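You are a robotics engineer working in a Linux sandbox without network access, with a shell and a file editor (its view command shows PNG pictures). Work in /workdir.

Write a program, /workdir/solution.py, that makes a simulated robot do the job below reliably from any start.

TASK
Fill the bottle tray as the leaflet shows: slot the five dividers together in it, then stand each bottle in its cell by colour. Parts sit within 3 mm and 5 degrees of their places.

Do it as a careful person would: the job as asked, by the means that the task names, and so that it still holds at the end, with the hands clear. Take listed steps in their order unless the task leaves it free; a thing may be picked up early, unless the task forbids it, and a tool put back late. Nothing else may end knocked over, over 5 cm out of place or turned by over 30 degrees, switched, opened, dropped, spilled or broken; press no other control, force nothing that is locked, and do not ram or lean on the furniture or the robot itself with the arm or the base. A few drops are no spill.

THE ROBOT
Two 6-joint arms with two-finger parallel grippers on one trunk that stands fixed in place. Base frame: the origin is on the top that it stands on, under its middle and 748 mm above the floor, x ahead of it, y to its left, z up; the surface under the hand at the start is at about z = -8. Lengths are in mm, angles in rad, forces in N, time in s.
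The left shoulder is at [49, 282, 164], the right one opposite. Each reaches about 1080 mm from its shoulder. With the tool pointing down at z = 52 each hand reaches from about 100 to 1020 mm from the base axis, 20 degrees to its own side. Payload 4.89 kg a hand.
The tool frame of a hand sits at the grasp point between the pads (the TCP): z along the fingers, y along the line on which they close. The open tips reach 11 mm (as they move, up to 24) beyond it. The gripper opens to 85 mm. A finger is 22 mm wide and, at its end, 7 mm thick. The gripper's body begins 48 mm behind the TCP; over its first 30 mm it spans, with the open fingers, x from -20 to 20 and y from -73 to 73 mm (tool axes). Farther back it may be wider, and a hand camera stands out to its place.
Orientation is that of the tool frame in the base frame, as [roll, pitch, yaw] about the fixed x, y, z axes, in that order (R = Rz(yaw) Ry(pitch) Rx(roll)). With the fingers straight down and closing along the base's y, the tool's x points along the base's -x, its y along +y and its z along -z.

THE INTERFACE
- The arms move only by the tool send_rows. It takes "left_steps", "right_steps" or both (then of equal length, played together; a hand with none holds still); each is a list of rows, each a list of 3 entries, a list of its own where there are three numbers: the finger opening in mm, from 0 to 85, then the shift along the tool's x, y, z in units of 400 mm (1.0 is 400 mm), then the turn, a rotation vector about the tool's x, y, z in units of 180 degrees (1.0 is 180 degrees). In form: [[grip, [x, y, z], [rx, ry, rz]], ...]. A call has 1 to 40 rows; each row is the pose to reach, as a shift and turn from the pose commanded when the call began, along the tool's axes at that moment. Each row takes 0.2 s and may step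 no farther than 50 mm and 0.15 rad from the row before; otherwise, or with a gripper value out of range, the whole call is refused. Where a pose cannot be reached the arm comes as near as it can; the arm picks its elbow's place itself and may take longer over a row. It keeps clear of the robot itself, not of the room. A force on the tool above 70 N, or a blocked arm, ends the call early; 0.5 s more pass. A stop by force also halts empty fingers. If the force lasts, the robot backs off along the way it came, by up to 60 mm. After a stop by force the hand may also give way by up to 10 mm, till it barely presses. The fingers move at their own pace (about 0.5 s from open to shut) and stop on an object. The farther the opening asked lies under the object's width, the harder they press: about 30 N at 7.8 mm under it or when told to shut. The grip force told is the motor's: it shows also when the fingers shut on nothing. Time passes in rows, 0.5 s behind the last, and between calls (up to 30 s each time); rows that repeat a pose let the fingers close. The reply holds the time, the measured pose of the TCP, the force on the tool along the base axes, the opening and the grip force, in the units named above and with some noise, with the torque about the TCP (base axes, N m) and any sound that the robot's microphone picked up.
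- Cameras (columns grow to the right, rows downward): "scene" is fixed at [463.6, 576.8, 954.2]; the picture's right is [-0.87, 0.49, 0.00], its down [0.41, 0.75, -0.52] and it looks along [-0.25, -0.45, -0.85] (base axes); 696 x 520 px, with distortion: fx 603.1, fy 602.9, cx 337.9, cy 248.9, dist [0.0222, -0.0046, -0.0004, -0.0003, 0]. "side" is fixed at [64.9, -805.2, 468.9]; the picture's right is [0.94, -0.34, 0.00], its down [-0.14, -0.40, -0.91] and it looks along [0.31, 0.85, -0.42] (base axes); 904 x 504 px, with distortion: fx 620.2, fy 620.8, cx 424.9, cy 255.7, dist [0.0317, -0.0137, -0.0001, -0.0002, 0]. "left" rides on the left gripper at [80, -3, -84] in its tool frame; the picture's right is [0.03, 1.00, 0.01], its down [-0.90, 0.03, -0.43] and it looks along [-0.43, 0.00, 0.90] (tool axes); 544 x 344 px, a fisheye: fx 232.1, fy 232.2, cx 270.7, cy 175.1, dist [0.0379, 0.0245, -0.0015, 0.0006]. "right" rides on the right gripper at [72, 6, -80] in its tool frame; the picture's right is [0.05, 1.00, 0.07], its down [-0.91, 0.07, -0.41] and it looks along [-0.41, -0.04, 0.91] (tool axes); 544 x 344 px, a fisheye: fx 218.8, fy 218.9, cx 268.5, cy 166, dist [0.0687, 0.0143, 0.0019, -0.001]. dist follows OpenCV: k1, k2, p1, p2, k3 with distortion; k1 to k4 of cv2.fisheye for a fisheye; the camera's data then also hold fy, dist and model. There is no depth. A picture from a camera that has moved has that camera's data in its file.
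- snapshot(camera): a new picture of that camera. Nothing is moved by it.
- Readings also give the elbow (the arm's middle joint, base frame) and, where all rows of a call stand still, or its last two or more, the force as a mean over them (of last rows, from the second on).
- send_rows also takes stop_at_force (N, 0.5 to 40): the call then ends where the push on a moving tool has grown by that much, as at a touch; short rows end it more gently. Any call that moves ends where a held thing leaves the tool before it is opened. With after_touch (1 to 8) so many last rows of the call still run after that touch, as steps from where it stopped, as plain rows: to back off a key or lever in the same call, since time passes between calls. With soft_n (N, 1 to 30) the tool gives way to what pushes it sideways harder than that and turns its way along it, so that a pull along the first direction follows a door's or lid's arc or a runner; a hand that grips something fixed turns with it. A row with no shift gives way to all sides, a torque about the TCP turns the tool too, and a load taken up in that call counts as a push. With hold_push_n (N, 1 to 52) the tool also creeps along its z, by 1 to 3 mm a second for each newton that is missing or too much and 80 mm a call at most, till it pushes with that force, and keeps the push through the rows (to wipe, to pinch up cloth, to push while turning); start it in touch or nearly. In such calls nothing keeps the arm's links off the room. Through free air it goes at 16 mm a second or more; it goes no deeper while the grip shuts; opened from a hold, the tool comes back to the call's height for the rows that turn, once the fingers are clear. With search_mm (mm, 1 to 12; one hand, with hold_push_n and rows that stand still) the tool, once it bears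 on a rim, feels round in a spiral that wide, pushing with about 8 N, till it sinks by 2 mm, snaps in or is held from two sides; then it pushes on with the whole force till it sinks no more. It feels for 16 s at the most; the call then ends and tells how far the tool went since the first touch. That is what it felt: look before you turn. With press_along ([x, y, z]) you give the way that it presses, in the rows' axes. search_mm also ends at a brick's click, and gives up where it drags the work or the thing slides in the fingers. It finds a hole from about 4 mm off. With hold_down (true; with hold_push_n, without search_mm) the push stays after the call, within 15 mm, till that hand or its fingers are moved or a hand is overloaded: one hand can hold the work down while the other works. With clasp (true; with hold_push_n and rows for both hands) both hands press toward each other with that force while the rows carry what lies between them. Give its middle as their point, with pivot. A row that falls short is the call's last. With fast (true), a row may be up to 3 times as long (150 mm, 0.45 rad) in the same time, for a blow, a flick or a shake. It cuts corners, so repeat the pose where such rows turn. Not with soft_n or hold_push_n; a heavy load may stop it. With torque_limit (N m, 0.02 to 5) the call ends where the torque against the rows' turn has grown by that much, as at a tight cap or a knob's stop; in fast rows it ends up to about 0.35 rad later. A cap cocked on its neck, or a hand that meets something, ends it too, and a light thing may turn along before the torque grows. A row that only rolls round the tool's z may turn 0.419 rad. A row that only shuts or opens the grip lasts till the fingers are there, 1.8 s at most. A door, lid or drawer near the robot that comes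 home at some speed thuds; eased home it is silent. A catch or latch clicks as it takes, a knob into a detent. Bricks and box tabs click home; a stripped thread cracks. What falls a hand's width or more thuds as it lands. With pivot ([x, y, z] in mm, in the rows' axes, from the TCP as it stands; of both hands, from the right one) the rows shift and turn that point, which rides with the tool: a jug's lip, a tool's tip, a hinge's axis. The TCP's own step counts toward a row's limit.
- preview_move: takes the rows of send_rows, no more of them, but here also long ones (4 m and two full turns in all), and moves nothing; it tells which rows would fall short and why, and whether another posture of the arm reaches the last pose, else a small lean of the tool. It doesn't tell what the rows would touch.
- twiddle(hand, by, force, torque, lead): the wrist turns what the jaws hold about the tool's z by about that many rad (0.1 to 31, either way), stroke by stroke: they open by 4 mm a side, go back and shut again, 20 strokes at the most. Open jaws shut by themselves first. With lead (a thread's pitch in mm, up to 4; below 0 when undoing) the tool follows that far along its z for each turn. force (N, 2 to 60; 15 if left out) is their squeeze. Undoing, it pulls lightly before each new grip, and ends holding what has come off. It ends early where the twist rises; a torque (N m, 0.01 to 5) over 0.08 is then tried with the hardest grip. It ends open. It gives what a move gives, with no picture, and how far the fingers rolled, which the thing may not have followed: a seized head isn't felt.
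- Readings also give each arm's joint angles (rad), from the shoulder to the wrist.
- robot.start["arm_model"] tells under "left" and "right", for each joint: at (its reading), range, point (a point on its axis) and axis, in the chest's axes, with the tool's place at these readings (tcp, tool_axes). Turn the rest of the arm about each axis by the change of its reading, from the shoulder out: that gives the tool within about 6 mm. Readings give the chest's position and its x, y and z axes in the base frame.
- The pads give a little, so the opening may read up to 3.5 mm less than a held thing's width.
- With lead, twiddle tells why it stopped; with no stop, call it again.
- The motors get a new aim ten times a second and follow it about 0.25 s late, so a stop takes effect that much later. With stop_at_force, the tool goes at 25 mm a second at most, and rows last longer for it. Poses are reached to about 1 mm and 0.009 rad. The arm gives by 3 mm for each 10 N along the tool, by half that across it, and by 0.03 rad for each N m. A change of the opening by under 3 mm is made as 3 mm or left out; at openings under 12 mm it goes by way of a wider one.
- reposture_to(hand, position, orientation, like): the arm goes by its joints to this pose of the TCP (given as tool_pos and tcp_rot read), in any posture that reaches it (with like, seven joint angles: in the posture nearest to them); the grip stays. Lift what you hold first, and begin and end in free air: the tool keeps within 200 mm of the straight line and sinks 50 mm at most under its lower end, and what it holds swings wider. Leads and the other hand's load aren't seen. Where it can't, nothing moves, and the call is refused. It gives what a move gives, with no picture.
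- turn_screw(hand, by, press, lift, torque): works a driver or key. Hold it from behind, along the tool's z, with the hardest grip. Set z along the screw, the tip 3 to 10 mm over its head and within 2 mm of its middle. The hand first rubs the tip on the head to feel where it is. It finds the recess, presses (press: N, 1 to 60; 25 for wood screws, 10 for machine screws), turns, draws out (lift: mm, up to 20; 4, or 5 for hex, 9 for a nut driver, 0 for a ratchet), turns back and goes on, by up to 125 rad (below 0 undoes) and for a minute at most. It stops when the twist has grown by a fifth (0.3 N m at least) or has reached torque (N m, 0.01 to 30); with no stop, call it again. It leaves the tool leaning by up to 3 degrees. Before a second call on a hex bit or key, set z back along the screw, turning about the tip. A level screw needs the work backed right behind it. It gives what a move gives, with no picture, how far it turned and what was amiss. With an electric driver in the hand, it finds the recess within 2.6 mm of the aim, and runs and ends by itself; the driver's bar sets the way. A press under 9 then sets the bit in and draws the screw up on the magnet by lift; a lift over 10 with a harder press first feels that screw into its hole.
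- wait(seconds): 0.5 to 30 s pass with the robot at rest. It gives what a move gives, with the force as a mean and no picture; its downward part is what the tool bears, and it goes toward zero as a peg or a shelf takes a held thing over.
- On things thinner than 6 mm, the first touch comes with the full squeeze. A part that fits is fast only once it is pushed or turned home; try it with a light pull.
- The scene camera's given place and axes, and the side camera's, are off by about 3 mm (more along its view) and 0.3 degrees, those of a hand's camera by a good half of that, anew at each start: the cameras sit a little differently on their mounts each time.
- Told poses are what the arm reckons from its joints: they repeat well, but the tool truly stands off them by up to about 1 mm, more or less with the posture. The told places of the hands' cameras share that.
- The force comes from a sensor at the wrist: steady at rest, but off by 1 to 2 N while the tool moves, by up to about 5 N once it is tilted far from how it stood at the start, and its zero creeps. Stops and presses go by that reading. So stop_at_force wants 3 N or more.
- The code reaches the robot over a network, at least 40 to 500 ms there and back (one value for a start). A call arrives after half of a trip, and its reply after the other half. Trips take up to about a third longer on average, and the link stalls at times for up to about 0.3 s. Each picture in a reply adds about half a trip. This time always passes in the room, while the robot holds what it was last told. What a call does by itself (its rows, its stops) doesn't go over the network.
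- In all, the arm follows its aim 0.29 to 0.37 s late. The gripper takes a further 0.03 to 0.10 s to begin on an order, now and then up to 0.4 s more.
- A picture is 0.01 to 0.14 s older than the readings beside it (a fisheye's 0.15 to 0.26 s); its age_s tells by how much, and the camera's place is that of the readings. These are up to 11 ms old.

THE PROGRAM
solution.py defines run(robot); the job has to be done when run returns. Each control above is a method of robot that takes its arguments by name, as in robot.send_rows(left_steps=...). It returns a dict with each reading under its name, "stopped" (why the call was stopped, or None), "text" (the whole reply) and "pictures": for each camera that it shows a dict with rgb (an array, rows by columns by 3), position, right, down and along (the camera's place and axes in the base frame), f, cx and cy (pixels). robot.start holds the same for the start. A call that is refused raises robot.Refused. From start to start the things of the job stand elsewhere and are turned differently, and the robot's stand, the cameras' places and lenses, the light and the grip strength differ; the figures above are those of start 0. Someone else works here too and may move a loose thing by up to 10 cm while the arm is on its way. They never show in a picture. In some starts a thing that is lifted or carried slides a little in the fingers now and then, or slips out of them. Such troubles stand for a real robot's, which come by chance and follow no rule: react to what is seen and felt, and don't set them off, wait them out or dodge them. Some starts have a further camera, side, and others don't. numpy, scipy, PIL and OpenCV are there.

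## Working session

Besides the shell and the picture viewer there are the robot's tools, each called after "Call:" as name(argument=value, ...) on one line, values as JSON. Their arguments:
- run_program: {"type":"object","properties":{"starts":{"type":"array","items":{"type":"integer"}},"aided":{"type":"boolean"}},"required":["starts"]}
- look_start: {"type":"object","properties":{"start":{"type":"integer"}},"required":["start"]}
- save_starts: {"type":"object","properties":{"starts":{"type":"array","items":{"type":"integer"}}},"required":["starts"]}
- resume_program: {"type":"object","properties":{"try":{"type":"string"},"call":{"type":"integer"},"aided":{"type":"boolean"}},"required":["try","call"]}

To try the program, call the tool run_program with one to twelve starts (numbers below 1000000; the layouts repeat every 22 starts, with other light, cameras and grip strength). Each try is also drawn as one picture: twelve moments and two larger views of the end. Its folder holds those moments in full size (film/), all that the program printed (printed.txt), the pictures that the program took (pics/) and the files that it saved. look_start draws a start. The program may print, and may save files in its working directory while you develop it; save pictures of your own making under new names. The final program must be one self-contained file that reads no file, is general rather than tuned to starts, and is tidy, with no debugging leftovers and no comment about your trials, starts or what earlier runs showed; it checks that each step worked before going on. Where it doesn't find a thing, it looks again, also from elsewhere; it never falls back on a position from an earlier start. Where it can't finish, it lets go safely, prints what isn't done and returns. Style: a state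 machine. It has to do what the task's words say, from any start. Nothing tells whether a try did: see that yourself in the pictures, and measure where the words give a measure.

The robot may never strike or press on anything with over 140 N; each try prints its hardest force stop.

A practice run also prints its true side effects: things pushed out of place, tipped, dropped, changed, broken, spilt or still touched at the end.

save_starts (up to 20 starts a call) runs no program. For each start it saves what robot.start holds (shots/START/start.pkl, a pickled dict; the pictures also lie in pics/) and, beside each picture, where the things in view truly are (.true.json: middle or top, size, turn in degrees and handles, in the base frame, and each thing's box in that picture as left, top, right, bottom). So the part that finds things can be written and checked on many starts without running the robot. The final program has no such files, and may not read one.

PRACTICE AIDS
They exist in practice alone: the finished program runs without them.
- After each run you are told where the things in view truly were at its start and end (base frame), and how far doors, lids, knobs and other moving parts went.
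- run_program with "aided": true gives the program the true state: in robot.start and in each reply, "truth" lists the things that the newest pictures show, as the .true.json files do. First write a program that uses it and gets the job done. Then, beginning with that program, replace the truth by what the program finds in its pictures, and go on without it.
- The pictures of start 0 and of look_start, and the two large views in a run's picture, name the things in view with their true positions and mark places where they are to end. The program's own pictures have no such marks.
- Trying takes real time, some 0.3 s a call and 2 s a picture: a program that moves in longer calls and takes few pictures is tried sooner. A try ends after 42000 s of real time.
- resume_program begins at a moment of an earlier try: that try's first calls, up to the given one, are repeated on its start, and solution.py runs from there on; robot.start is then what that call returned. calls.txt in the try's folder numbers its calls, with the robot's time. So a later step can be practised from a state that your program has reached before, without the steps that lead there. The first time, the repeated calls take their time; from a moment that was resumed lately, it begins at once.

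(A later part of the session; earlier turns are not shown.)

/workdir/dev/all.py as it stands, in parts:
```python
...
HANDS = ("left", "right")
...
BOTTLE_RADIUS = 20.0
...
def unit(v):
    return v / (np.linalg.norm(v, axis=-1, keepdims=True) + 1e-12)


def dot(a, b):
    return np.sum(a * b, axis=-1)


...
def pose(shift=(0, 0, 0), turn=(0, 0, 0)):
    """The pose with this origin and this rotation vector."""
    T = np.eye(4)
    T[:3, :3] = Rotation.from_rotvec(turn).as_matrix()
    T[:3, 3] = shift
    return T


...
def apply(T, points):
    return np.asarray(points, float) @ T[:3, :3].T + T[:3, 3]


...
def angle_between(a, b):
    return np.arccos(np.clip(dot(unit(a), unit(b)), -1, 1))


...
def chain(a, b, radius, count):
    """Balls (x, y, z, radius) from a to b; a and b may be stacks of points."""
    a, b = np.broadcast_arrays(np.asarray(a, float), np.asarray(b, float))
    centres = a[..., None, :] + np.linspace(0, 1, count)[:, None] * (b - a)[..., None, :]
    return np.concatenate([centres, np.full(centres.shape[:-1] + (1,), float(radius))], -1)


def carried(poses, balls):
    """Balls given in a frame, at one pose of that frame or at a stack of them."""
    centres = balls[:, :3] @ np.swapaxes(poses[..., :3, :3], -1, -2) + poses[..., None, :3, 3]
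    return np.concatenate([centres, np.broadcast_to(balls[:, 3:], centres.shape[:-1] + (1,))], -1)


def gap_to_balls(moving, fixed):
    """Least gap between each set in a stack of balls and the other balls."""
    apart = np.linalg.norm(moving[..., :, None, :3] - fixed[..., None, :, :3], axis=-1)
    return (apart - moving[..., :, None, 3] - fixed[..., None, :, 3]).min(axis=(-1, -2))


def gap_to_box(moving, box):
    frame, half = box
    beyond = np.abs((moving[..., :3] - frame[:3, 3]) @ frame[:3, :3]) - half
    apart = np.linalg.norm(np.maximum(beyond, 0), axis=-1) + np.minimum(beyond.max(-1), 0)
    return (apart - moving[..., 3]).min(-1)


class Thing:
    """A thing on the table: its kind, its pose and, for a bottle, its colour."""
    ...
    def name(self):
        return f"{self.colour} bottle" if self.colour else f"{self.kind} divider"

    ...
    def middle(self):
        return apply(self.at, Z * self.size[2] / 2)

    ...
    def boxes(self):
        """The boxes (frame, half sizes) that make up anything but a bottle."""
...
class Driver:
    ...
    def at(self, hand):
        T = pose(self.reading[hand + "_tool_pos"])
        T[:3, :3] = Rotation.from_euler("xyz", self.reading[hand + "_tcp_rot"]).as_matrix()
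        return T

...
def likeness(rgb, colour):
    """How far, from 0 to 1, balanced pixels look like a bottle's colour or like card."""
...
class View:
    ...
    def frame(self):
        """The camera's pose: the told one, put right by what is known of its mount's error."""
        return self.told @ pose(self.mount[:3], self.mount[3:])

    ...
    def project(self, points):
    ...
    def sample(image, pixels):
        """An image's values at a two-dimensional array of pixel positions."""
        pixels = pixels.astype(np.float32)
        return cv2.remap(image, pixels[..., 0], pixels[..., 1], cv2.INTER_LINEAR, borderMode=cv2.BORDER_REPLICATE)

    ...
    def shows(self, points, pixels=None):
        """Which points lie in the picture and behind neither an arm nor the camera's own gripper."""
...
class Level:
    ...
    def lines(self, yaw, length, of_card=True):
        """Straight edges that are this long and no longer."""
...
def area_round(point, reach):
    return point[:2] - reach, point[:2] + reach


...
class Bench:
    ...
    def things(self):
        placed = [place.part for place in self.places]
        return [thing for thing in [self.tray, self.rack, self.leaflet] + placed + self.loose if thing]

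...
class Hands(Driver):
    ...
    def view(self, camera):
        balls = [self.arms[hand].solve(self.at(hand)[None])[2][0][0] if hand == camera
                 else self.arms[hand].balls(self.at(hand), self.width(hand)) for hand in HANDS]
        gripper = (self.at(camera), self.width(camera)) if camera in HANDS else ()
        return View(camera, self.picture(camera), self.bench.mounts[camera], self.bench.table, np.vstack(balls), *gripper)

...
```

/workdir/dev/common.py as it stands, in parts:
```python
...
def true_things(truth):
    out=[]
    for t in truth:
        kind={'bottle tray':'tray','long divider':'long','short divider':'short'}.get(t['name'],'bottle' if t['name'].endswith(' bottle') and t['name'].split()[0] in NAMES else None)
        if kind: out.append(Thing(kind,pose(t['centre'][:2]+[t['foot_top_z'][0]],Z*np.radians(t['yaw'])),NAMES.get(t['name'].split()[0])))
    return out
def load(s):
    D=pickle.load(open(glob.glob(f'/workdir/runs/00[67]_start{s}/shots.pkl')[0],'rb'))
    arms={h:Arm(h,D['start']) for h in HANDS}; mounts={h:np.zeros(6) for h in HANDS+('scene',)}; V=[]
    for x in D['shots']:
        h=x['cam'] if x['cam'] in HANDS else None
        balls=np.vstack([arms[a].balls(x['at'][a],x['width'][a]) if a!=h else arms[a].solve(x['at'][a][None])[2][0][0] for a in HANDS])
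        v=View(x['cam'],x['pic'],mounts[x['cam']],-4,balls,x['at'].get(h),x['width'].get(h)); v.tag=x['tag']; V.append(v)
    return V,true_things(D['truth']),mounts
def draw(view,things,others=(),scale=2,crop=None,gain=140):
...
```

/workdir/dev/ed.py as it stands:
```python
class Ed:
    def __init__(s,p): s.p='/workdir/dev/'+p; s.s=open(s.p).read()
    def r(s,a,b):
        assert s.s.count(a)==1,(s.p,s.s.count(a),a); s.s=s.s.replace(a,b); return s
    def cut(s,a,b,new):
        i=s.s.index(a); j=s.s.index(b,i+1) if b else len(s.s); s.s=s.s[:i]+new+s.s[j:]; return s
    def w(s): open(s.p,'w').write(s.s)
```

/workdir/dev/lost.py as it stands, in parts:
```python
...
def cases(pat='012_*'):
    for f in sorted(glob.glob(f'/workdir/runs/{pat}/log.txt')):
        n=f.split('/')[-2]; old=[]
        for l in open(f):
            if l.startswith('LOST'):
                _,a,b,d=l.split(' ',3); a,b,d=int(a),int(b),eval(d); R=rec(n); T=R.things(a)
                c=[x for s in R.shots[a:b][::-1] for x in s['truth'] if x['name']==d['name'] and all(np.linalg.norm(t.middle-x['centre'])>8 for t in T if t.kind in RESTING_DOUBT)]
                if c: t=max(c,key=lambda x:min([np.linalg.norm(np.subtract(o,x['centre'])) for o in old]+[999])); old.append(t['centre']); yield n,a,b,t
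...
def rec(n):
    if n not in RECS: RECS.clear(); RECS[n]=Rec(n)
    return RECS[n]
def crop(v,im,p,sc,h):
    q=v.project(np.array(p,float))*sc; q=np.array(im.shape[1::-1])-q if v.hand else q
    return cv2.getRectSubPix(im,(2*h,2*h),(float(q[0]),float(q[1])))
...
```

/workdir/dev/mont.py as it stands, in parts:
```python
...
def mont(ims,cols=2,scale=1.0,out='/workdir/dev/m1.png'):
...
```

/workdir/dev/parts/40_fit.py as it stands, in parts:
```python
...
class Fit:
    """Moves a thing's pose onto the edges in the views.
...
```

View /workdir/dev/m1.png

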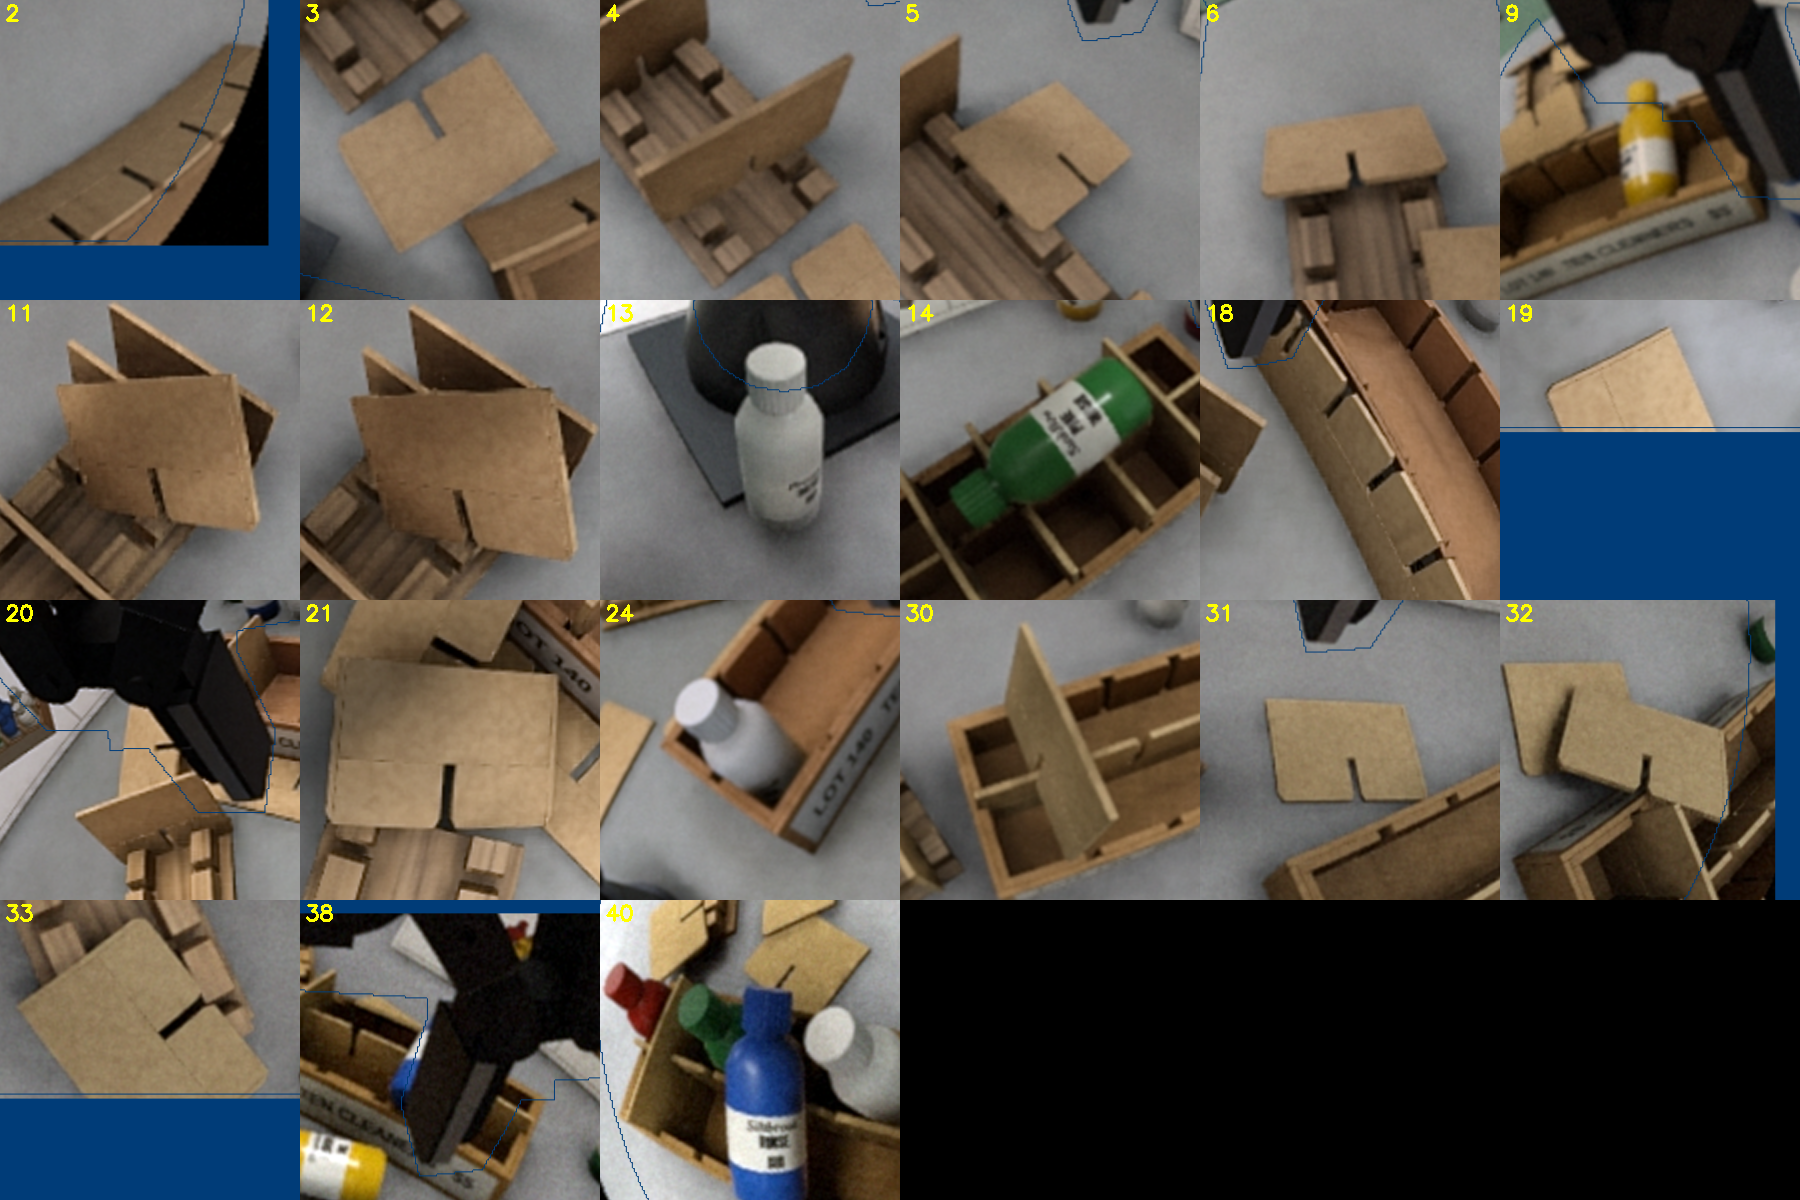

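```bash
cd /workdir/dev; cat > parts/55_fallen.py <<'EOF'


# ---------------------------------------------------------------------------- finding what has fallen

FALLEN_DOUBT = {"bottle": (2, 2, 3, 0.04, 0.04, 0), "short": (2.5, 2, 2.5, 0.05, 0.03, 0.03), "long": (3, 2, 2, 0.06, 0.015, 0.015)}
BOTTLE_PROFILE = [(19, 0), (20, 32), (20, 65), (12, 81), (12, 104)]


class Sheet:
    """A view as it falls on the table's plane, a pixel to the mm: where edges run, and where a colour shows."""

    def __init__(self, view, area, table, colour):
        self.eye, self.table, self.corner = view.frame[:3, 3], table, area[0] - 120
        xs, ys = np.meshgrid(*(np.arange(low, high + 120) for low, high in zip(self.corner, area[1])))
        points = np.stack([xs, ys, np.full(xs.shape, table)], -1)
        pixels = view.project(points)
        self.shown = cv2.erode(view.shows(points, pixels).astype(np.float32), np.ones((7, 7)), borderValue=0)
        self.image = cv2.GaussianBlur(view.sample(view.rgb, pixels), (0, 0), 0.8)
        slope = (cv2.Scharr(self.image, -1, 1, 0) + 1j * cv2.Scharr(self.image, -1, 0, 1)) / 32
        doubled = ndimage.gaussian_filter((slope ** 2).sum(-1) / (self.image.max(-1) + 0.3) ** 2, 1.0)
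        self.edges = self.shown * doubled / (np.abs(doubled) + 1e-9) * np.tanh(np.sqrt(np.abs(doubled)) / 0.04)
        self.unlike = self.shown * (1 - cv2.blur(likeness(self.image, colour), (5, 5)))

    def spots(self, points):
        """Where points fall on the sheet, as complex numbers."""
        rays = points - self.eye
        flat = self.eye[:2] - self.corner + rays[..., :2] * (self.table - self.eye[2]) / np.minimum(rays[..., 2:], -1)
        return flat[..., 0] + 1j * flat[..., 1]

    @staticmethod
    def read(image, spots):
        return image[tuple(np.clip(part + 0.5, 0, size - 1).astype(int) for part, size in zip((spots.imag, spots.real), image.shape))]

    def straight_edges(self):
        """The rays to both ends of the longest straight edges that have the colour beside them."""
        found = [cv2.createLineSegmentDetector().detect(np.clip(self.image @ mix, 0, 255).astype(np.uint8))[0]
                 for mix in (np.array([50, 50, 50]), np.array([300, 0, -250]))]
        ends = np.vstack([np.zeros((0, 2, 2))] + [lines.reshape(-1, 2, 2) for lines in found if lines is not None]) @ [1, 1j]
        middles, spans = ends.mean(1), ends[:, 1] - ends[:, 0]
        beside = [self.read(self.shown - self.unlike, middles + side * 4j * spans / np.abs(spans)) for side in (-1, 1)]
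        lengths = np.abs(spans) * (np.maximum(*beside) > 0.5)
        ends = ends[np.argsort(-lengths)[:min(90, (lengths > 28).sum())]]
        return unit(np.stack([ends.real + self.corner[0], ends.imag + self.corner[1], 0 * ends.real + self.table], -1) - self.eye)

    def edge_scores(self, starts, ends, count):
        """How well an edge shows between these points, on average over so many samples."""
        starts, ends = self.spots(starts), self.spots(ends)
        samples = starts[..., None] + (ends - starts)[..., None] * (np.arange(count) + 0.5) / count
        return -(self.read(self.edges, samples).mean(-1) * np.exp(-2j * np.angle(ends - starts))).real


def depth_in(things, points):
    """How deep points lie in any of the things; outside them, it is below 0."""
    balls = np.concatenate([points, 0 * points[..., :1]], -1)[..., None, :]
    gaps = [gap_to_box(balls, box) for thing in things if thing.kind != "bottle" for box in thing.boxes()]
    return -np.min(gaps + [gap_to_balls(balls, thing.balls()) for thing in things if thing.kind == "bottle"], axis=0)


def edges_in_space(sheets, area, table, others):
    """Straight edges that two views agree on and that belong to no known thing: their two ends, the clearest first."""
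    found = [np.zeros((0, 2, 3))]
    for (a, rays_a), (b, rays_b) in itertools.combinations([(sheet.eye, sheet.straight_edges()) for sheet in sheets], 2):
        normal_a, normal_b = (unit(np.cross(rays[:, 0], rays[:, 1])) for rays in (rays_a, rays_b))
        i, j = np.nonzero(np.abs(normal_a @ normal_b.T) < 0.985)
        from_a, from_b = (eye + rays * ((normals @ (other - eye))[:, None] / (dot(rays, normals[:, None]) + 1e-9))[..., None]
                          for eye, other, rays, normals in ((a, b, rays_a[i], normal_b[j]), (b, a, rays_b[j], normal_a[i])))
        apart = np.minimum(*(np.linalg.norm(from_a - ends, axis=-1).sum(1) for ends in (from_b, from_b[:, ::-1])))
        within = ((from_a > [*area[0], table - 4]) & (from_a < [*area[1], table + 135])).all(axis=(1, 2))
        found.append(from_a[within & (apart < 0.45 * np.linalg.norm(from_a[:, 0] - from_a[:, 1], axis=1))])
    ends = np.vstack(found)
    ends = ends[np.median(depth_in(others, chain(ends[:, 0], ends[:, 1], 0, 5)[..., :3]), axis=1) < -3]
    scores = np.mean([sheet.edge_scores(ends[:, 0], ends[:, 1], 8) for sheet in sheets], axis=0)
    order = np.argsort(-scores * np.linalg.norm(ends[:, 0] - ends[:, 1], axis=1) ** 0.3)
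    return ends[distinct(order, ends.mean(1), 6, 60)]


def distinct(order, features, apart, most):
    """The first so many indices in the order whose features lie that far apart."""
    kept = []
    for k in order:
        if len(kept) < most and (np.linalg.norm(features[kept] - features[k], axis=-1) > apart).all():
            kept.append(k)
    return kept


def stacked(middles, turns):
    poses = np.tile(np.eye(4), (len(middles), 1, 1))
    poses[:, :3, :3], poses[:, :3, 3] = turns, middles
    return poses


def divider_guesses(size, edges):
    """Poses of a divider's middle that have one of its sides along one of the edges."""
    guesses = [np.zeros((0, 4, 4))]
    for (a, b), (side, other) in itertools.product(edges, ((0, 2), (2, 0))):
        along, spare = unit(b - a), size[side] - np.linalg.norm(b - a)
        across = Rotation.from_rotvec(np.radians(np.arange(0, 360, 8))[:, None] * along).apply(unit(np.cross(along, Z)))
        x, z = np.broadcast_arrays(*((across, along) if side else (along, across)))
        for shift in (-spare / 2, spare / 2) if spare > -8 else ():
            guesses.append(stacked((a + b) / 2 + shift * along + across * size[other] / 2, np.stack([x, np.cross(z, x), z], -1)))
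    return np.vstack(guesses)


def bottle_guesses(sheets, area, table, chance):
    """Poses of a bottle's middle, lying on the table or anyhow above it, with its shoulder on its colour."""
    count = 400000
    lying = np.arange(count) % 3 > 0
    shoulders = np.column_stack([chance.uniform(*area, (count, 2)), table + BOTTLE_RADIUS + ~lying * chance.uniform(0, 100, count)])
    kept = np.flatnonzero(np.mean([sheet.read(sheet.unlike + 0.4 * (1 - sheet.shown), sheet.spots(shoulders)) for sheet in sheets], 0) < 0.3)
    kept = np.resize(kept, 60000 * bool(len(kept)))
    angles = np.column_stack([chance.uniform(0, 2 * np.pi, len(kept)), np.arccos(~lying[kept] * chance.uniform(-1, 1, len(kept)))])
    turns = Rotation.from_euler("ZY", angles).as_matrix() if len(kept) else np.zeros((0, 3, 3))
    return stacked(shoulders[kept] - 14 * turns[..., 2], turns)


def rough_scores(part, poses, sheets):
    """How well the part's outline and colour show, for each of these poses of its middle."""
    half = part.size[::2] / 2
    if part.kind == "bottle":
        outline = np.array(BOTTLE_PROFILE + [(-x, z) for x, z in BOTTLE_PROFILE[::-1]]) - [0, half[1]]
        inside = np.array([(0, 8), (-11, 60), (11, 60), (0, 76), (0, 95)]) - [0, half[1]]
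    else:
        outline = half * [(-1, -1), (1, -1), (1, 1), (-1, 1)]
        inside = np.sign(outline) * (half - 9)
    weights = np.linalg.norm(outline - np.roll(outline, -1, 0), axis=1) ** 0.5
    middles, ups = poses[:, None, :3, 3], poses[:, None, :3, 2]
    total = 0
    for sheet in sheets:
        sides = unit(np.cross(ups, middles - sheet.eye)) if part.kind == "bottle" else poses[:, None, :3, 0]
        corners, inner = (middles + flat[:, :1] * sides + flat[:, 1:] * ups for flat in (outline, inside))
        total = total + sheet.edge_scores(corners, np.roll(corners, -1, 1), 24 // len(outline)) @ weights / weights.sum()
        total = total - 0.6 * sheet.read(sheet.unlike, sheet.spots(inner)).mean(1)
    return total / len(sheets)


def find_fallen(part, views, area, table, others):
    """Fits of the part in whatever way it may lie in the area, the best first."""
    chance = np.random.default_rng(0)
    sheets = [Sheet(view, area, table, part.colour or "card") for view in views]
    if part.kind == "bottle":
        poses, core = bottle_guesses(sheets, area, table, chance), np.outer([-34, -12, 12, 40], Z)
    else:
        poses = divider_guesses(part.size, edges_in_space(sheets, area, table, others))
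        core = part.size * list(itertools.product((-0.45, -0.15, 0.15, 0.45), [0], (-0.42, 0, 0.42)))

    def ranked(poses, most):
        """The best of the poses that are clear of the table and of the known things."""
        points = carried(poses, np.pad(core, ((0, 0), (0, 1))))[..., :3]
        sunk = np.maximum(depth_in(others, points), table - points[..., 2] - 4) + 12 * (part.kind == "bottle")
        clear = ((sunk > -1.5).mean(1) < 0.4) & (sunk.max(1) < 5)
        poses, points = poses[clear], points[clear]
        order = np.argsort(-rough_scores(part, poses, sheets))[:600]
        marks = points[:, [0, -1]] if part.kind == "bottle" else np.stack([points.min(1), points.max(1)], 1)
        return poses[distinct(order, marks.reshape(-1, 6), 10, most)]

    poses = ranked(poses, 40)
    for scale in np.geomspace(5, 0.8, 9) if len(poses) else ():
        steps = scale * chance.normal(size=(40, 6)) * (np.arange(40) > 0)[:, None]
        turns = steps[:, 3:] * 1.5 / [part.size[2], part.size.max(), part.size.max()]
        trials = poses[:, None] @ stacked(0.7 * steps[:, :3], Rotation.from_rotvec(turns).as_matrix())
        scores = rough_scores(part, trials.reshape(-1, 4, 4), sheets).reshape(len(poses), -1)
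        poses = trials[np.arange(len(poses)), scores.argmax(1)]
    centre = Z * part.size[2] / 2
    guesses = [Thing(part.kind, at @ pose(turn=X * flip) @ pose(-centre), part.colour) for at in ranked(poses, 6) for flip in (0, np.pi)]
    fits = [Fit(guess, views, others, FALLEN_DOUBT[part.kind], centre, reach=7) for guess in guesses]
    return sorted((fit for fit in fits if len(ranked(fit.thing.at[None] @ pose(centre), 1))), key=lambda fit: -fit.merit)
EOF
python - <<'EOF'
from ed import Ed
Ed('parts/40_fit.py').r('''    def holds(self''','''    @property
    def merit(self):
        """The support, less for a fit that rests on few samples."""
        return self.support * self.count / (self.count + 40)

    def holds(self''').w()
EOF
cat > t_fall.py <<'EOF'
from lost import *
import os
C=pickle.load(open('cases.pkl','rb')) if os.path.exists('cases.pkl') else list(cases()); pickle.dump(C,open('cases.pkl','wb'))
sel=eval(sys.argv[1]); ims=[]; prev={}
for i in sel:
    n,a,b,t=C[i]; R=rec(n); T=R.things(a); k=a-1
    while R.shots[k]['tag']=='search': k-=1
    ks=[j for j in range(k+1,b) if R.shots[j]['cam'] in HANDS]; c=np.array(t['centre'])
    ks=sorted(ks,key=lambda j:angle_between(c-R.shots[j]['pic']['position'],np.array(R.shots[j]['pic']['along'])))[:5]; V=[R.view(j) for j in ks]
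    part=true_things([dict(t,foot_top_z=[0,0])])[0]; t0=time.time(); T+=prev.setdefault(n,[])
    F=find_fallen(part,V,area_round(c+[30,-20,0],170),R.shots[a]['table'],T)
    if F: prev[n].append(F[0].thing)
    print(i,part.name[:6],t['tilt'],'%.0fs'%(time.time()-t0),' | '.join('%.2f/%d e%.0f t%.0f'%(f.support,f.count,np.linalg.norm(f.thing.middle-c),np.degrees(f.thing.tilt)) for f in F[:4]),flush=True)
    if len(sys.argv)>2:
        for v in V[:4]: ims.append(crop(v,draw(v,[f.thing for f in F[:1]],T,2.5),c,2.5,220))
if ims: mont(ims,4,1)
EOF
python t_fall.py "[0]"; (python t_fall.py "range(1,18)" > d1.txt 2>&1 & python t_fall.py "range(18,44)" > d2.txt 2>&1; wait; cat d1.txt d2.txt)
```

```text
0 red bo 90 2s 0.88/356 e1 t90 | 0.88/356 e1 t90 | 0.88/356 e1 t90 | 0.51/394 e30 t91
1 green  90 3s 0.86/344 e1 t92 | 0.86/343 e1 t91 | 0.86/343 e1 t91 | 0.86/338 e1 t91
2 long d 24 2s 0.94/815 e1 t23 | 0.94/815 e1 t23 | 0.93/815 e1 t23 | 0.83/512 e1 t156
3 short  90 2s 0.96/422 e2 t94 | 0.82/427 e2 t86 | 0.49/422 e149 t78 | 0.49/274 e146 t101
4 short  0 1s 0.93/507 e1 t0 | 0.88/378 e1 t180 | 0.72/245 e25 t91 | 0.69/169 e115 t41
5 short  90 1s 0.96/375 e2 t91 | 0.96/378 e2 t88 | 0.75/163 e75 t153 | 0.70/176 e62 t158
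6 short  117 2s 0.96/420 e2 t119 | 0.84/434 e1 t61 | 0.84/195 e220 t116 | 0.77/192 e220 t64
7 green  90 3s 0.82/355 e2 t93 | 0.31/350 e13 t70 | 0.26/360 e6 t86 | 0.20/354 e25 t91
8 green  90 3s 0.81/392 e1 t92 | 0.60/392 e3 t83 | 0.49/350 e4 t108 | 0.44/352 e29 t97
9 yellow 63 2s 0.94/355 e1 t63 | 0.77/376 e1 t61 | 0.40/340 e15 t4 | 0.36/300 e18 t167
10 red bo 90 2s 0.83/293 e1 t90 | 0.83/295 e1 t90 | 0.83/294 e1 t90 | 0.51/263 e5 t109
11 short  46 2s 0.95/411 e3 t46 | 0.86/411 e3 t134 | 0.80/188 e189 t78 | 0.67/391 e6 t47
12 short  5 1s 0.87/196 e3 t5 | 0.93/127 e3 t175 | 0.76/279 e169 t38 | 0.70/276 e175 t89
13 white  1 3s 0.40/410 e46 t100 | 0.37/352 e42 t80 | 0.36/408 e44 t90 | 0.35/390 e78 t104
14 green  99 3s 0.79/366 e1 t100 | 0.78/366 e1 t100 | 0.48/344 e19 t120 | 0.45/382 e30 t85
15 green  90 2s 0.79/335 e1 t92 | 0.79/335 e1 t92 | 0.78/337 e1 t92 | 0.75/343 e2 t88
16 yellow 90 2s 0.86/376 e1 t90 | 0.55/337 e4 t107 | 0.43/323 e138 t90 | 0.37/364 e145 t92
17 blue b 90 3s 0.90/380 e0 t90 | 0.89/380 e0 t90 | 0.65/376 e0 t91 | 0.49/364 e30 t92
18 long d 7 2s 0.94/904 e3 t8 | 0.93/905 e3 t8 | 0.88/753 e8 t8 | 0.80/854 e5 t0
19 short  90 2s 0.95/401 e1 t89 | 0.89/405 e1 t91 | 0.52/266 e181 t83 | 0.44/353 e181 t11
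20 short  96 2s 0.98/365 e1 t100 | 0.85/363 e1 t80 | 0.72/362 e83 t131 | 0.68/161 e142 t84
21 short  78 1s 0.89/363 e2 t73 | 0.85/339 e4 t81 | 0.77/332 e5 t98 | 0.74/363 e2 t107
22 yellow 90 2s 0.85/262 e2 t90 | 0.85/262 e3 t90 | 0.51/363 e30 t93 | 0.49/364 e30 t93
23 yellow 90 3s 0.88/374 e2 t90 | 0.88/372 e2 t91 | 0.88/374 e2 t90 | 0.74/352 e1 t93
24 white  0 3s 0.80/318 e3 t0 | 0.41/200 e16 t179 | 0.33/298 e132 t88 | 0.32/304 e166 t94
25 blue b 90 4s 0.87/350 e3 t91 | 0.87/350 e3 t91 | 0.87/350 e2 t91 | 0.86/350 e2 t91
26 white  90 3s 0.84/365 e2 t90 | 0.84/365 e2 t90 | 0.84/365 e2 t90 | 0.84/365 e2 t90
27 green  90 2s 0.78/374 e3 t91 | 0.78/360 e3 t92 | 0.77/360 e3 t93 | 0.40/388 e31 t93
28 green  90 2s 0.70/304 e3 t92 | 0.70/306 e3 t92 | 0.70/291 e2 t94 | 0.64/310 e3 t87
29 red bo 90 2s 0.76/33 e197 t107 | 0.37/252 e132 t144 | 0.68/31 e203 t97 | 0.67/27 e204 t86
30 short  13 1s 0.93/494 e1 t13 | 0.79/351 e5 t169 | 0.66/213 e121 t172 | 0.50/268 e101 t169
31 short  90 2s 0.99/379 e2 t93 | 0.89/376 e2 t87 | 0.67/271 e140 t14 | 0.59/281 e130 t15
32 short  107 2s 0.78/415 e2 t107 | 0.76/406 e1 t110 | 0.74/403 e1 t70 | 0.76/165 e92 t167
33 short  90 1s 0.98/435 e2 t93 | 0.87/428 e2 t87 | 0.42/128 e183 t114
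34 blue b 90 3s 0.87/378 e2 t90 | 0.86/378 e2 t90 | 0.86/378 e2 t90 | 0.50/362 e30 t92
35 white  90 2s 0.89/345 e2 t87 | 0.89/345 e2 t87 | 0.87/339 e1 t90 | 0.87/339 e2 t87
36 yellow 90 2s 0.89/352 e1 t90 | 0.42/238 e107 t89 | 0.40/251 e86 t92 | 0.38/226 e88 t92
37 green  90 2s 0.44/358 e29 t94 | 0.39/354 e27 t97 | 0.37/388 e28 t87 | 0.30/338 e29 t115
38 blue b 65 2s 0.88/353 e2 t65 | 0.87/353 e2 t66 | 0.87/353 e2 t65 | 0.53/329 e8 t78
39 red bo 90 2s 0.84/280 e2 t90 | 0.84/280 e2 t90 | 0.50/391 e30 t92 | 0.50/391 e30 t92
40 green  0 2s 0.78/237 e2 t0 | 0.78/234 e3 t0 | 0.77/237 e2 t0 | 0.76/237 e2 t0
41 yellow 90 2s 0.84/311 e1 t90 | 0.84/312 e1 t90 | 0.84/312 e1 t90 | 0.52/386 e30 t90
42 white  90 2s 0.83/339 e1 t90 | 0.82/339 e1 t90 | 0.82/339 e1 t90 | 0.82/339 e1 t90
43 white  90 2s 0.83/265 e2 t88 | 0.83/265 e2 t88 | 0.82/265 e2 t88 | 0.70/252 e2 t91
```

```bash
cd /workdir/dev; wc -l parts/*.py debug.py; cat parts/00_head.py parts/10_arm.py
```

```text
  163 parts/00_head.py
   91 parts/10_arm.py
  172 parts/20_plan.py
  152 parts/30_view.py
  266 parts/40_fit.py
  123 parts/50_find.py
  166 parts/55_fallen.py
  142 parts/60_bench.py
  139 parts/70_hands.py
   78 parts/75_grips.py
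  264 parts/80_job.py
   85 debug.py
 1841 total
"""Fill the bottle tray: the long divider, the four short ones, then the bottles by colour.

The things are found by fitting their known shapes to the edges in the pictures. A state
machine (Job) takes one part after the other from where it is to its place, and looks or
feels after every step. Lengths are in mm, angles in rad, forces in N. A pose is a 4 x 4
matrix; a part's own frame lies in the middle of its foot, x along its length and z up.
"""
import itertools

import cv2
import numpy as np
from scipy import ndimage
from scipy.spatial.transform import Rotation

HANDS = ("left", "right")
X, Y, Z = np.eye(3)

TRAY_HALF = np.array([127.0, 55.0])
TRAY_INNER = np.array([118.0, 46.0])
TRAY_HEIGHT = 46.0
TRAY_FLOOR = 4.0
GROOVES = (-72.0, -24.0, 24.0, 72.0)
GROOVE_MOUTH = 4.5
CELL_COLUMNS = (-96.0, -48.0, 0.0, 48.0, 96.0)
CELL_ROWS = (24.0, -24.0)
COLOURS = ("red", "yellow", "green", "blue", "white")

SIZES = {"tray": (254.0, 110.0, 46.0), "long": (244.0, 4.0, 54.0), "short": (100.0, 4.0, 70.0),
         "bottle": (40.0, 40.0, 104.0), "rack": (90.0, 190.0, 26.0), "leaflet": (420.0, 2.0, 297.0)}
SLOT_DEPTH = 28.0
RACK_FLOOR = 8.0
BOTTLE_HEIGHT = 104.0
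BOTTLE_RADIUS = 20.0
CAP_RADIUS = 12.0
LEAFLET_LEAN, LEAFLET_FOOT = 0.54, 10.0
LEAFLET_DOTS = [(x, 0.0, z) for z in (74.5, 48.5) for x in (74.5, 100.5, 126.5, 152.5, 178.5)]


# ---------------------------------------------------------------------------- geometry

def unit(v):
    return v / (np.linalg.norm(v, axis=-1, keepdims=True) + 1e-12)


def dot(a, b):
    return np.sum(a * b, axis=-1)


def wrap(angle):
    return (angle + np.pi) % (2 * np.pi) - np.pi


def pose(shift=(0, 0, 0), turn=(0, 0, 0)):
    """The pose with this origin and this rotation vector."""
    T = np.eye(4)
    T[:3, :3] = Rotation.from_rotvec(turn).as_matrix()
    T[:3, 3] = shift
    return T


def inverse(T):
    return np.linalg.inv(T)


def apply(T, points):
    return np.asarray(points, float) @ T[:3, :3].T + T[:3, 3]


def raised(T, by):
    return pose(Z * by) @ T


def turn_of(T):
    return Rotation.from_matrix(T[..., :3, :3]).as_rotvec()


def yaw_of(T):
    return np.arctan2(T[1, 0], T[0, 0])


def angle_between(a, b):
    return np.arccos(np.clip(dot(unit(a), unit(b)), -1, 1))


def tool_down(point, yaw, lean=0.0):
    """Fingers down at a point, the camera on the side that yaw names; lean raises the camera."""
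    return pose(point, Z * yaw) @ pose(turn=X * np.pi) @ pose(turn=Y * lean)


def chain(a, b, radius, count):
    """Balls (x, y, z, radius) from a to b; a and b may be stacks of points."""
    a, b = np.broadcast_arrays(np.asarray(a, float), np.asarray(b, float))
    centres = a[..., None, :] + np.linspace(0, 1, count)[:, None] * (b - a)[..., None, :]
    return np.concatenate([centres, np.full(centres.shape[:-1] + (1,), float(radius))], -1)


def carried(poses, balls):
    """Balls given in a frame, at one pose of that frame or at a stack of them."""
    centres = balls[:, :3] @ np.swapaxes(poses[..., :3, :3], -1, -2) + poses[..., None, :3, 3]
    return np.concatenate([centres, np.broadcast_to(balls[:, 3:], centres.shape[:-1] + (1,))], -1)


def gap_to_balls(moving, fixed):
    """Least gap between each set in a stack of balls and the other balls."""
    apart = np.linalg.norm(moving[..., :, None, :3] - fixed[..., None, :, :3], axis=-1)
    return (apart - moving[..., :, None, 3] - fixed[..., None, :, 3]).min(axis=(-1, -2))


def gap_to_box(moving, box):
    frame, half = box
    beyond = np.abs((moving[..., :3] - frame[:3, 3]) @ frame[:3, :3]) - half
    apart = np.linalg.norm(np.maximum(beyond, 0), axis=-1) + np.minimum(beyond.max(-1), 0)
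    return (apart - moving[..., 3]).min(-1)


class Thing:
    """A thing on the table: its kind, its pose and, for a bottle, its colour."""

    def __init__(self, kind, at, colour=None):
        self.kind, self.at, self.colour = kind, at, colour
        self.size = np.array(SIZES[kind])

    @property
    def name(self):
        return f"{self.colour} bottle" if self.colour else f"{self.kind} divider"

    @property
    def middle(self):
        return apply(self.at, Z * self.size[2] / 2)

    @property
    def top(self):
        return apply(self.at, Z * self.size[2])

    @property
    def tilt(self):
        return angle_between(self.at[:3, 2], Z)

    def boxes(self):
        """The boxes (frame, half sizes) that make up anything but a bottle."""
        half = self.size / 2
        own = [(Z * half[2], half)]
        if self.kind == "tray":
            wall = (TRAY_HALF[0] - TRAY_INNER[0]) / 2
            own = [(Z * half[2] + side * axis * (half - wall), half + axis * (wall - half)) for axis in (X, Y) for side in (-1, 1)]
        elif self.kind == "rack":
            own = [((x, 0, half[2]), np.array([8.0, *half[1:]])) for x in (-25, 25)]
            own.append((Z * RACK_FLOOR / 2, np.array([*half[:2], RACK_FLOOR / 2])))
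        return [(self.at @ pose(centre), extent) for centre, extent in own]

    def covers(self, point, margin=0.0):
        """Whether a point lies over or under the thing's foot."""
        return bool((np.abs(apply(inverse(self.at), point)[:2]) < self.size[:2] / 2 + margin).all())

    def balls(self):
        """Balls that fill a bottle, or line a divider's lower edge and ends."""
        if self.kind == "bottle":
            own = np.vstack([chain(Z * 16, Z * 64, 21, 4), chain(Z * 88, Z * 93, 13, 2)])
        else:
            end, up = X * (self.size[0] / 2 - 2), Z * (self.size[2] - 2)
            own = np.vstack([chain(Z * 3 - end, Z * 3 + end, 4, int(self.size[0] / 12)),
                             chain(end + Z * 15, end + up, 4, 4), chain(Z * 15 - end, up - end, 4, 4)])
        return carried(self.at, own)


# ---------------------------------------------------------------------------- the arms

UPPER_ARM, FOREARM, WRIST_LINK, TOOL_LENGTH = 425.0, 392.0, 100.0, 242.0
SHOULDER_OFFSET, WRIST_OFFSET = 138.0, 134.0
FINGER_REACH = 24.0
MAST = np.vstack([chain((0, 0, 20), (0, 0, 50), 46, 2), chain((20, 0, 92), (-90, 0, 92), 38, 4),
                  chain((0, 0, 120), (-170, 0, 820), 24, 22)])


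def tip_reach(opening):
    """How far the fingertips stand out beyond the TCP."""
    return np.interp(opening, (0, 25, 45, 55, 70, 85), (FINGER_REACH, 23.7, 22.0, 20.3, 16.6, 11.0))


def tool_balls(opening):
    """The gripper with its camera, in the tool frame."""
    balls = [chain((0, 0, -95), (0, 0, -215), 41, 4), [(-42, 0, -102, 28), (88, 0, -98, 27), (58, 0, -112, 14)]]
    tip = tip_reach(opening)
    for side in (-1, 1):
        pad = side * (opening / 2 + 7)
        balls += [chain((x, pad, tip - 8), (x, pad, tip - 34), 8, 3) for x in (-4, 4)]
        balls.append(chain((0, side * (opening / 2 + 14), tip - 53), (0, side * 52, -72), 17, 4))
        balls.append([(0, side * 25, -68, 23), (0, side * 52, -88, 21)])
    return np.vstack(balls)


class Arm:
    """Kinematics of one arm, elbow up; the left arm is the right one's mirror image."""

    def __init__(self, hand, start):
        model = start["arm_model"][hand]
        self.hand = hand
        self.base = np.array(model["point"][0]) + np.array(start["chest position"])
        self.side = 1.0 if hand == "right" else -1.0
        self.limits = np.delete(np.array(model["range"]), 2, axis=0)

    def wrist_frame(self, points, pointing):
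        """Wrist centres, the arm's forward and sideways axes, and the wrist link's direction."""
        wrist = points - TOOL_LENGTH * pointing
        flat = (wrist - self.base)[:, :2]
        offset = np.arcsin(np.minimum(WRIST_OFFSET / (np.linalg.norm(flat, axis=1) + 1e-9), 1))
        heading = np.arctan2(flat[:, 1], flat[:, 0]) - self.side * offset
        forward = np.stack([np.cos(heading), np.sin(heading), 0 * heading], -1)
        across = np.cross(Z, forward)
        return wrist, forward, self.side * across, unit(np.cross(pointing, across))

    def solve(self, poses):
        """Joint angles, whether they can be had, and the links' balls for a stack of poses."""
        pointing, tool_x = poses[:, :3, 2], poses[:, :3, 0]
        wrist, forward, inward, link = self.wrist_frame(poses[:, :3, 3], pointing)
        end = wrist - WRIST_LINK * link - self.base
        out, up = dot(end, forward), end[:, 2]
        bend = (out ** 2 + up ** 2 - UPPER_ARM ** 2 - FOREARM ** 2) / (2 * UPPER_ARM * FOREARM)
        elbow = np.arccos(np.clip(bend, -1, 1))
        lift = np.arctan2(out, up) - np.arctan2(FOREARM * np.sin(elbow), UPPER_ARM + FOREARM * np.cos(elbow))
        joints = np.stack([
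            self.side * np.arctan2(forward[:, 1], forward[:, 0]), lift, elbow,
            lift + elbow + np.arctan2(link[:, 2], dot(link, forward)),
            np.arccos(np.clip(dot(pointing, inward), -1, 1)),
            self.side * np.arctan2(-dot(tool_x, np.cross(pointing, link)), -dot(tool_x, link))], -1)
        possible = ((joints > self.limits[:, 0] + 0.06) & (joints < self.limits[:, 1] - 0.06)).all(1)
        possible &= (elbow > 0.22) & (dot(wrist - self.base, forward) > 90) & (np.sin(joints[:, 4]) > 0.3)

        joint = self.base + UPPER_ARM * (np.sin(lift)[:, None] * forward + np.cos(lift)[:, None] * Z)
        fore = self.base + out[:, None] * forward + up[:, None] * Z
        upper = np.concatenate([
            chain(self.base - Z * 120 + 0 * inward, self.base + Z * 15, 63, 4),
            chain(self.base + 90 * inward, self.base + SHOULDER_OFFSET * inward, 88, 3),
            chain(self.base + SHOULDER_OFFSET * inward, joint + SHOULDER_OFFSET * inward, 52, 10)], 1)
        middle = np.concatenate([chain(joint + 20 * inward, joint + 150 * inward, 60, 4),
                                 chain(joint + 7 * inward, fore + 7 * inward, 42, 10)], 1)
        lower = np.concatenate([chain(fore - 12 * inward, fore + WRIST_OFFSET * inward, 43, 4),
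                                chain(wrist - 115 * link, wrist, 43, 4),
                                chain(wrist - 22 * pointing, wrist, 43, 1)], 1)
        return joints, possible, (upper, middle, lower)

    def balls(self, at, opening):
        return np.vstack([part[0] for part in self.solve(at[None])[2]] + [carried(at, tool_balls(opening))])

    def poses_along(self, points, first, last, share):
        """Poses at the points that turn from the first to the last within the wrist's range."""
        pointing = unit(first[:3, 2] + share[:, None] * (last[:3, 2] - first[:3, 2]))
        rolls = self.side * self.solve(np.stack([first, last]))[0][:, 5]
        roll = (rolls[0] + share * (rolls[1] - rolls[0]))[:, None]
        link = self.wrist_frame(points, pointing)[3]
        tool_x = -link * np.cos(roll) - np.cross(pointing, link) * np.sin(roll)
        poses = np.tile(np.eye(4), (len(points), 1, 1))
        poses[:, :3] = np.stack([tool_x, np.cross(pointing, tool_x), pointing, points], -1)
        return poses
```

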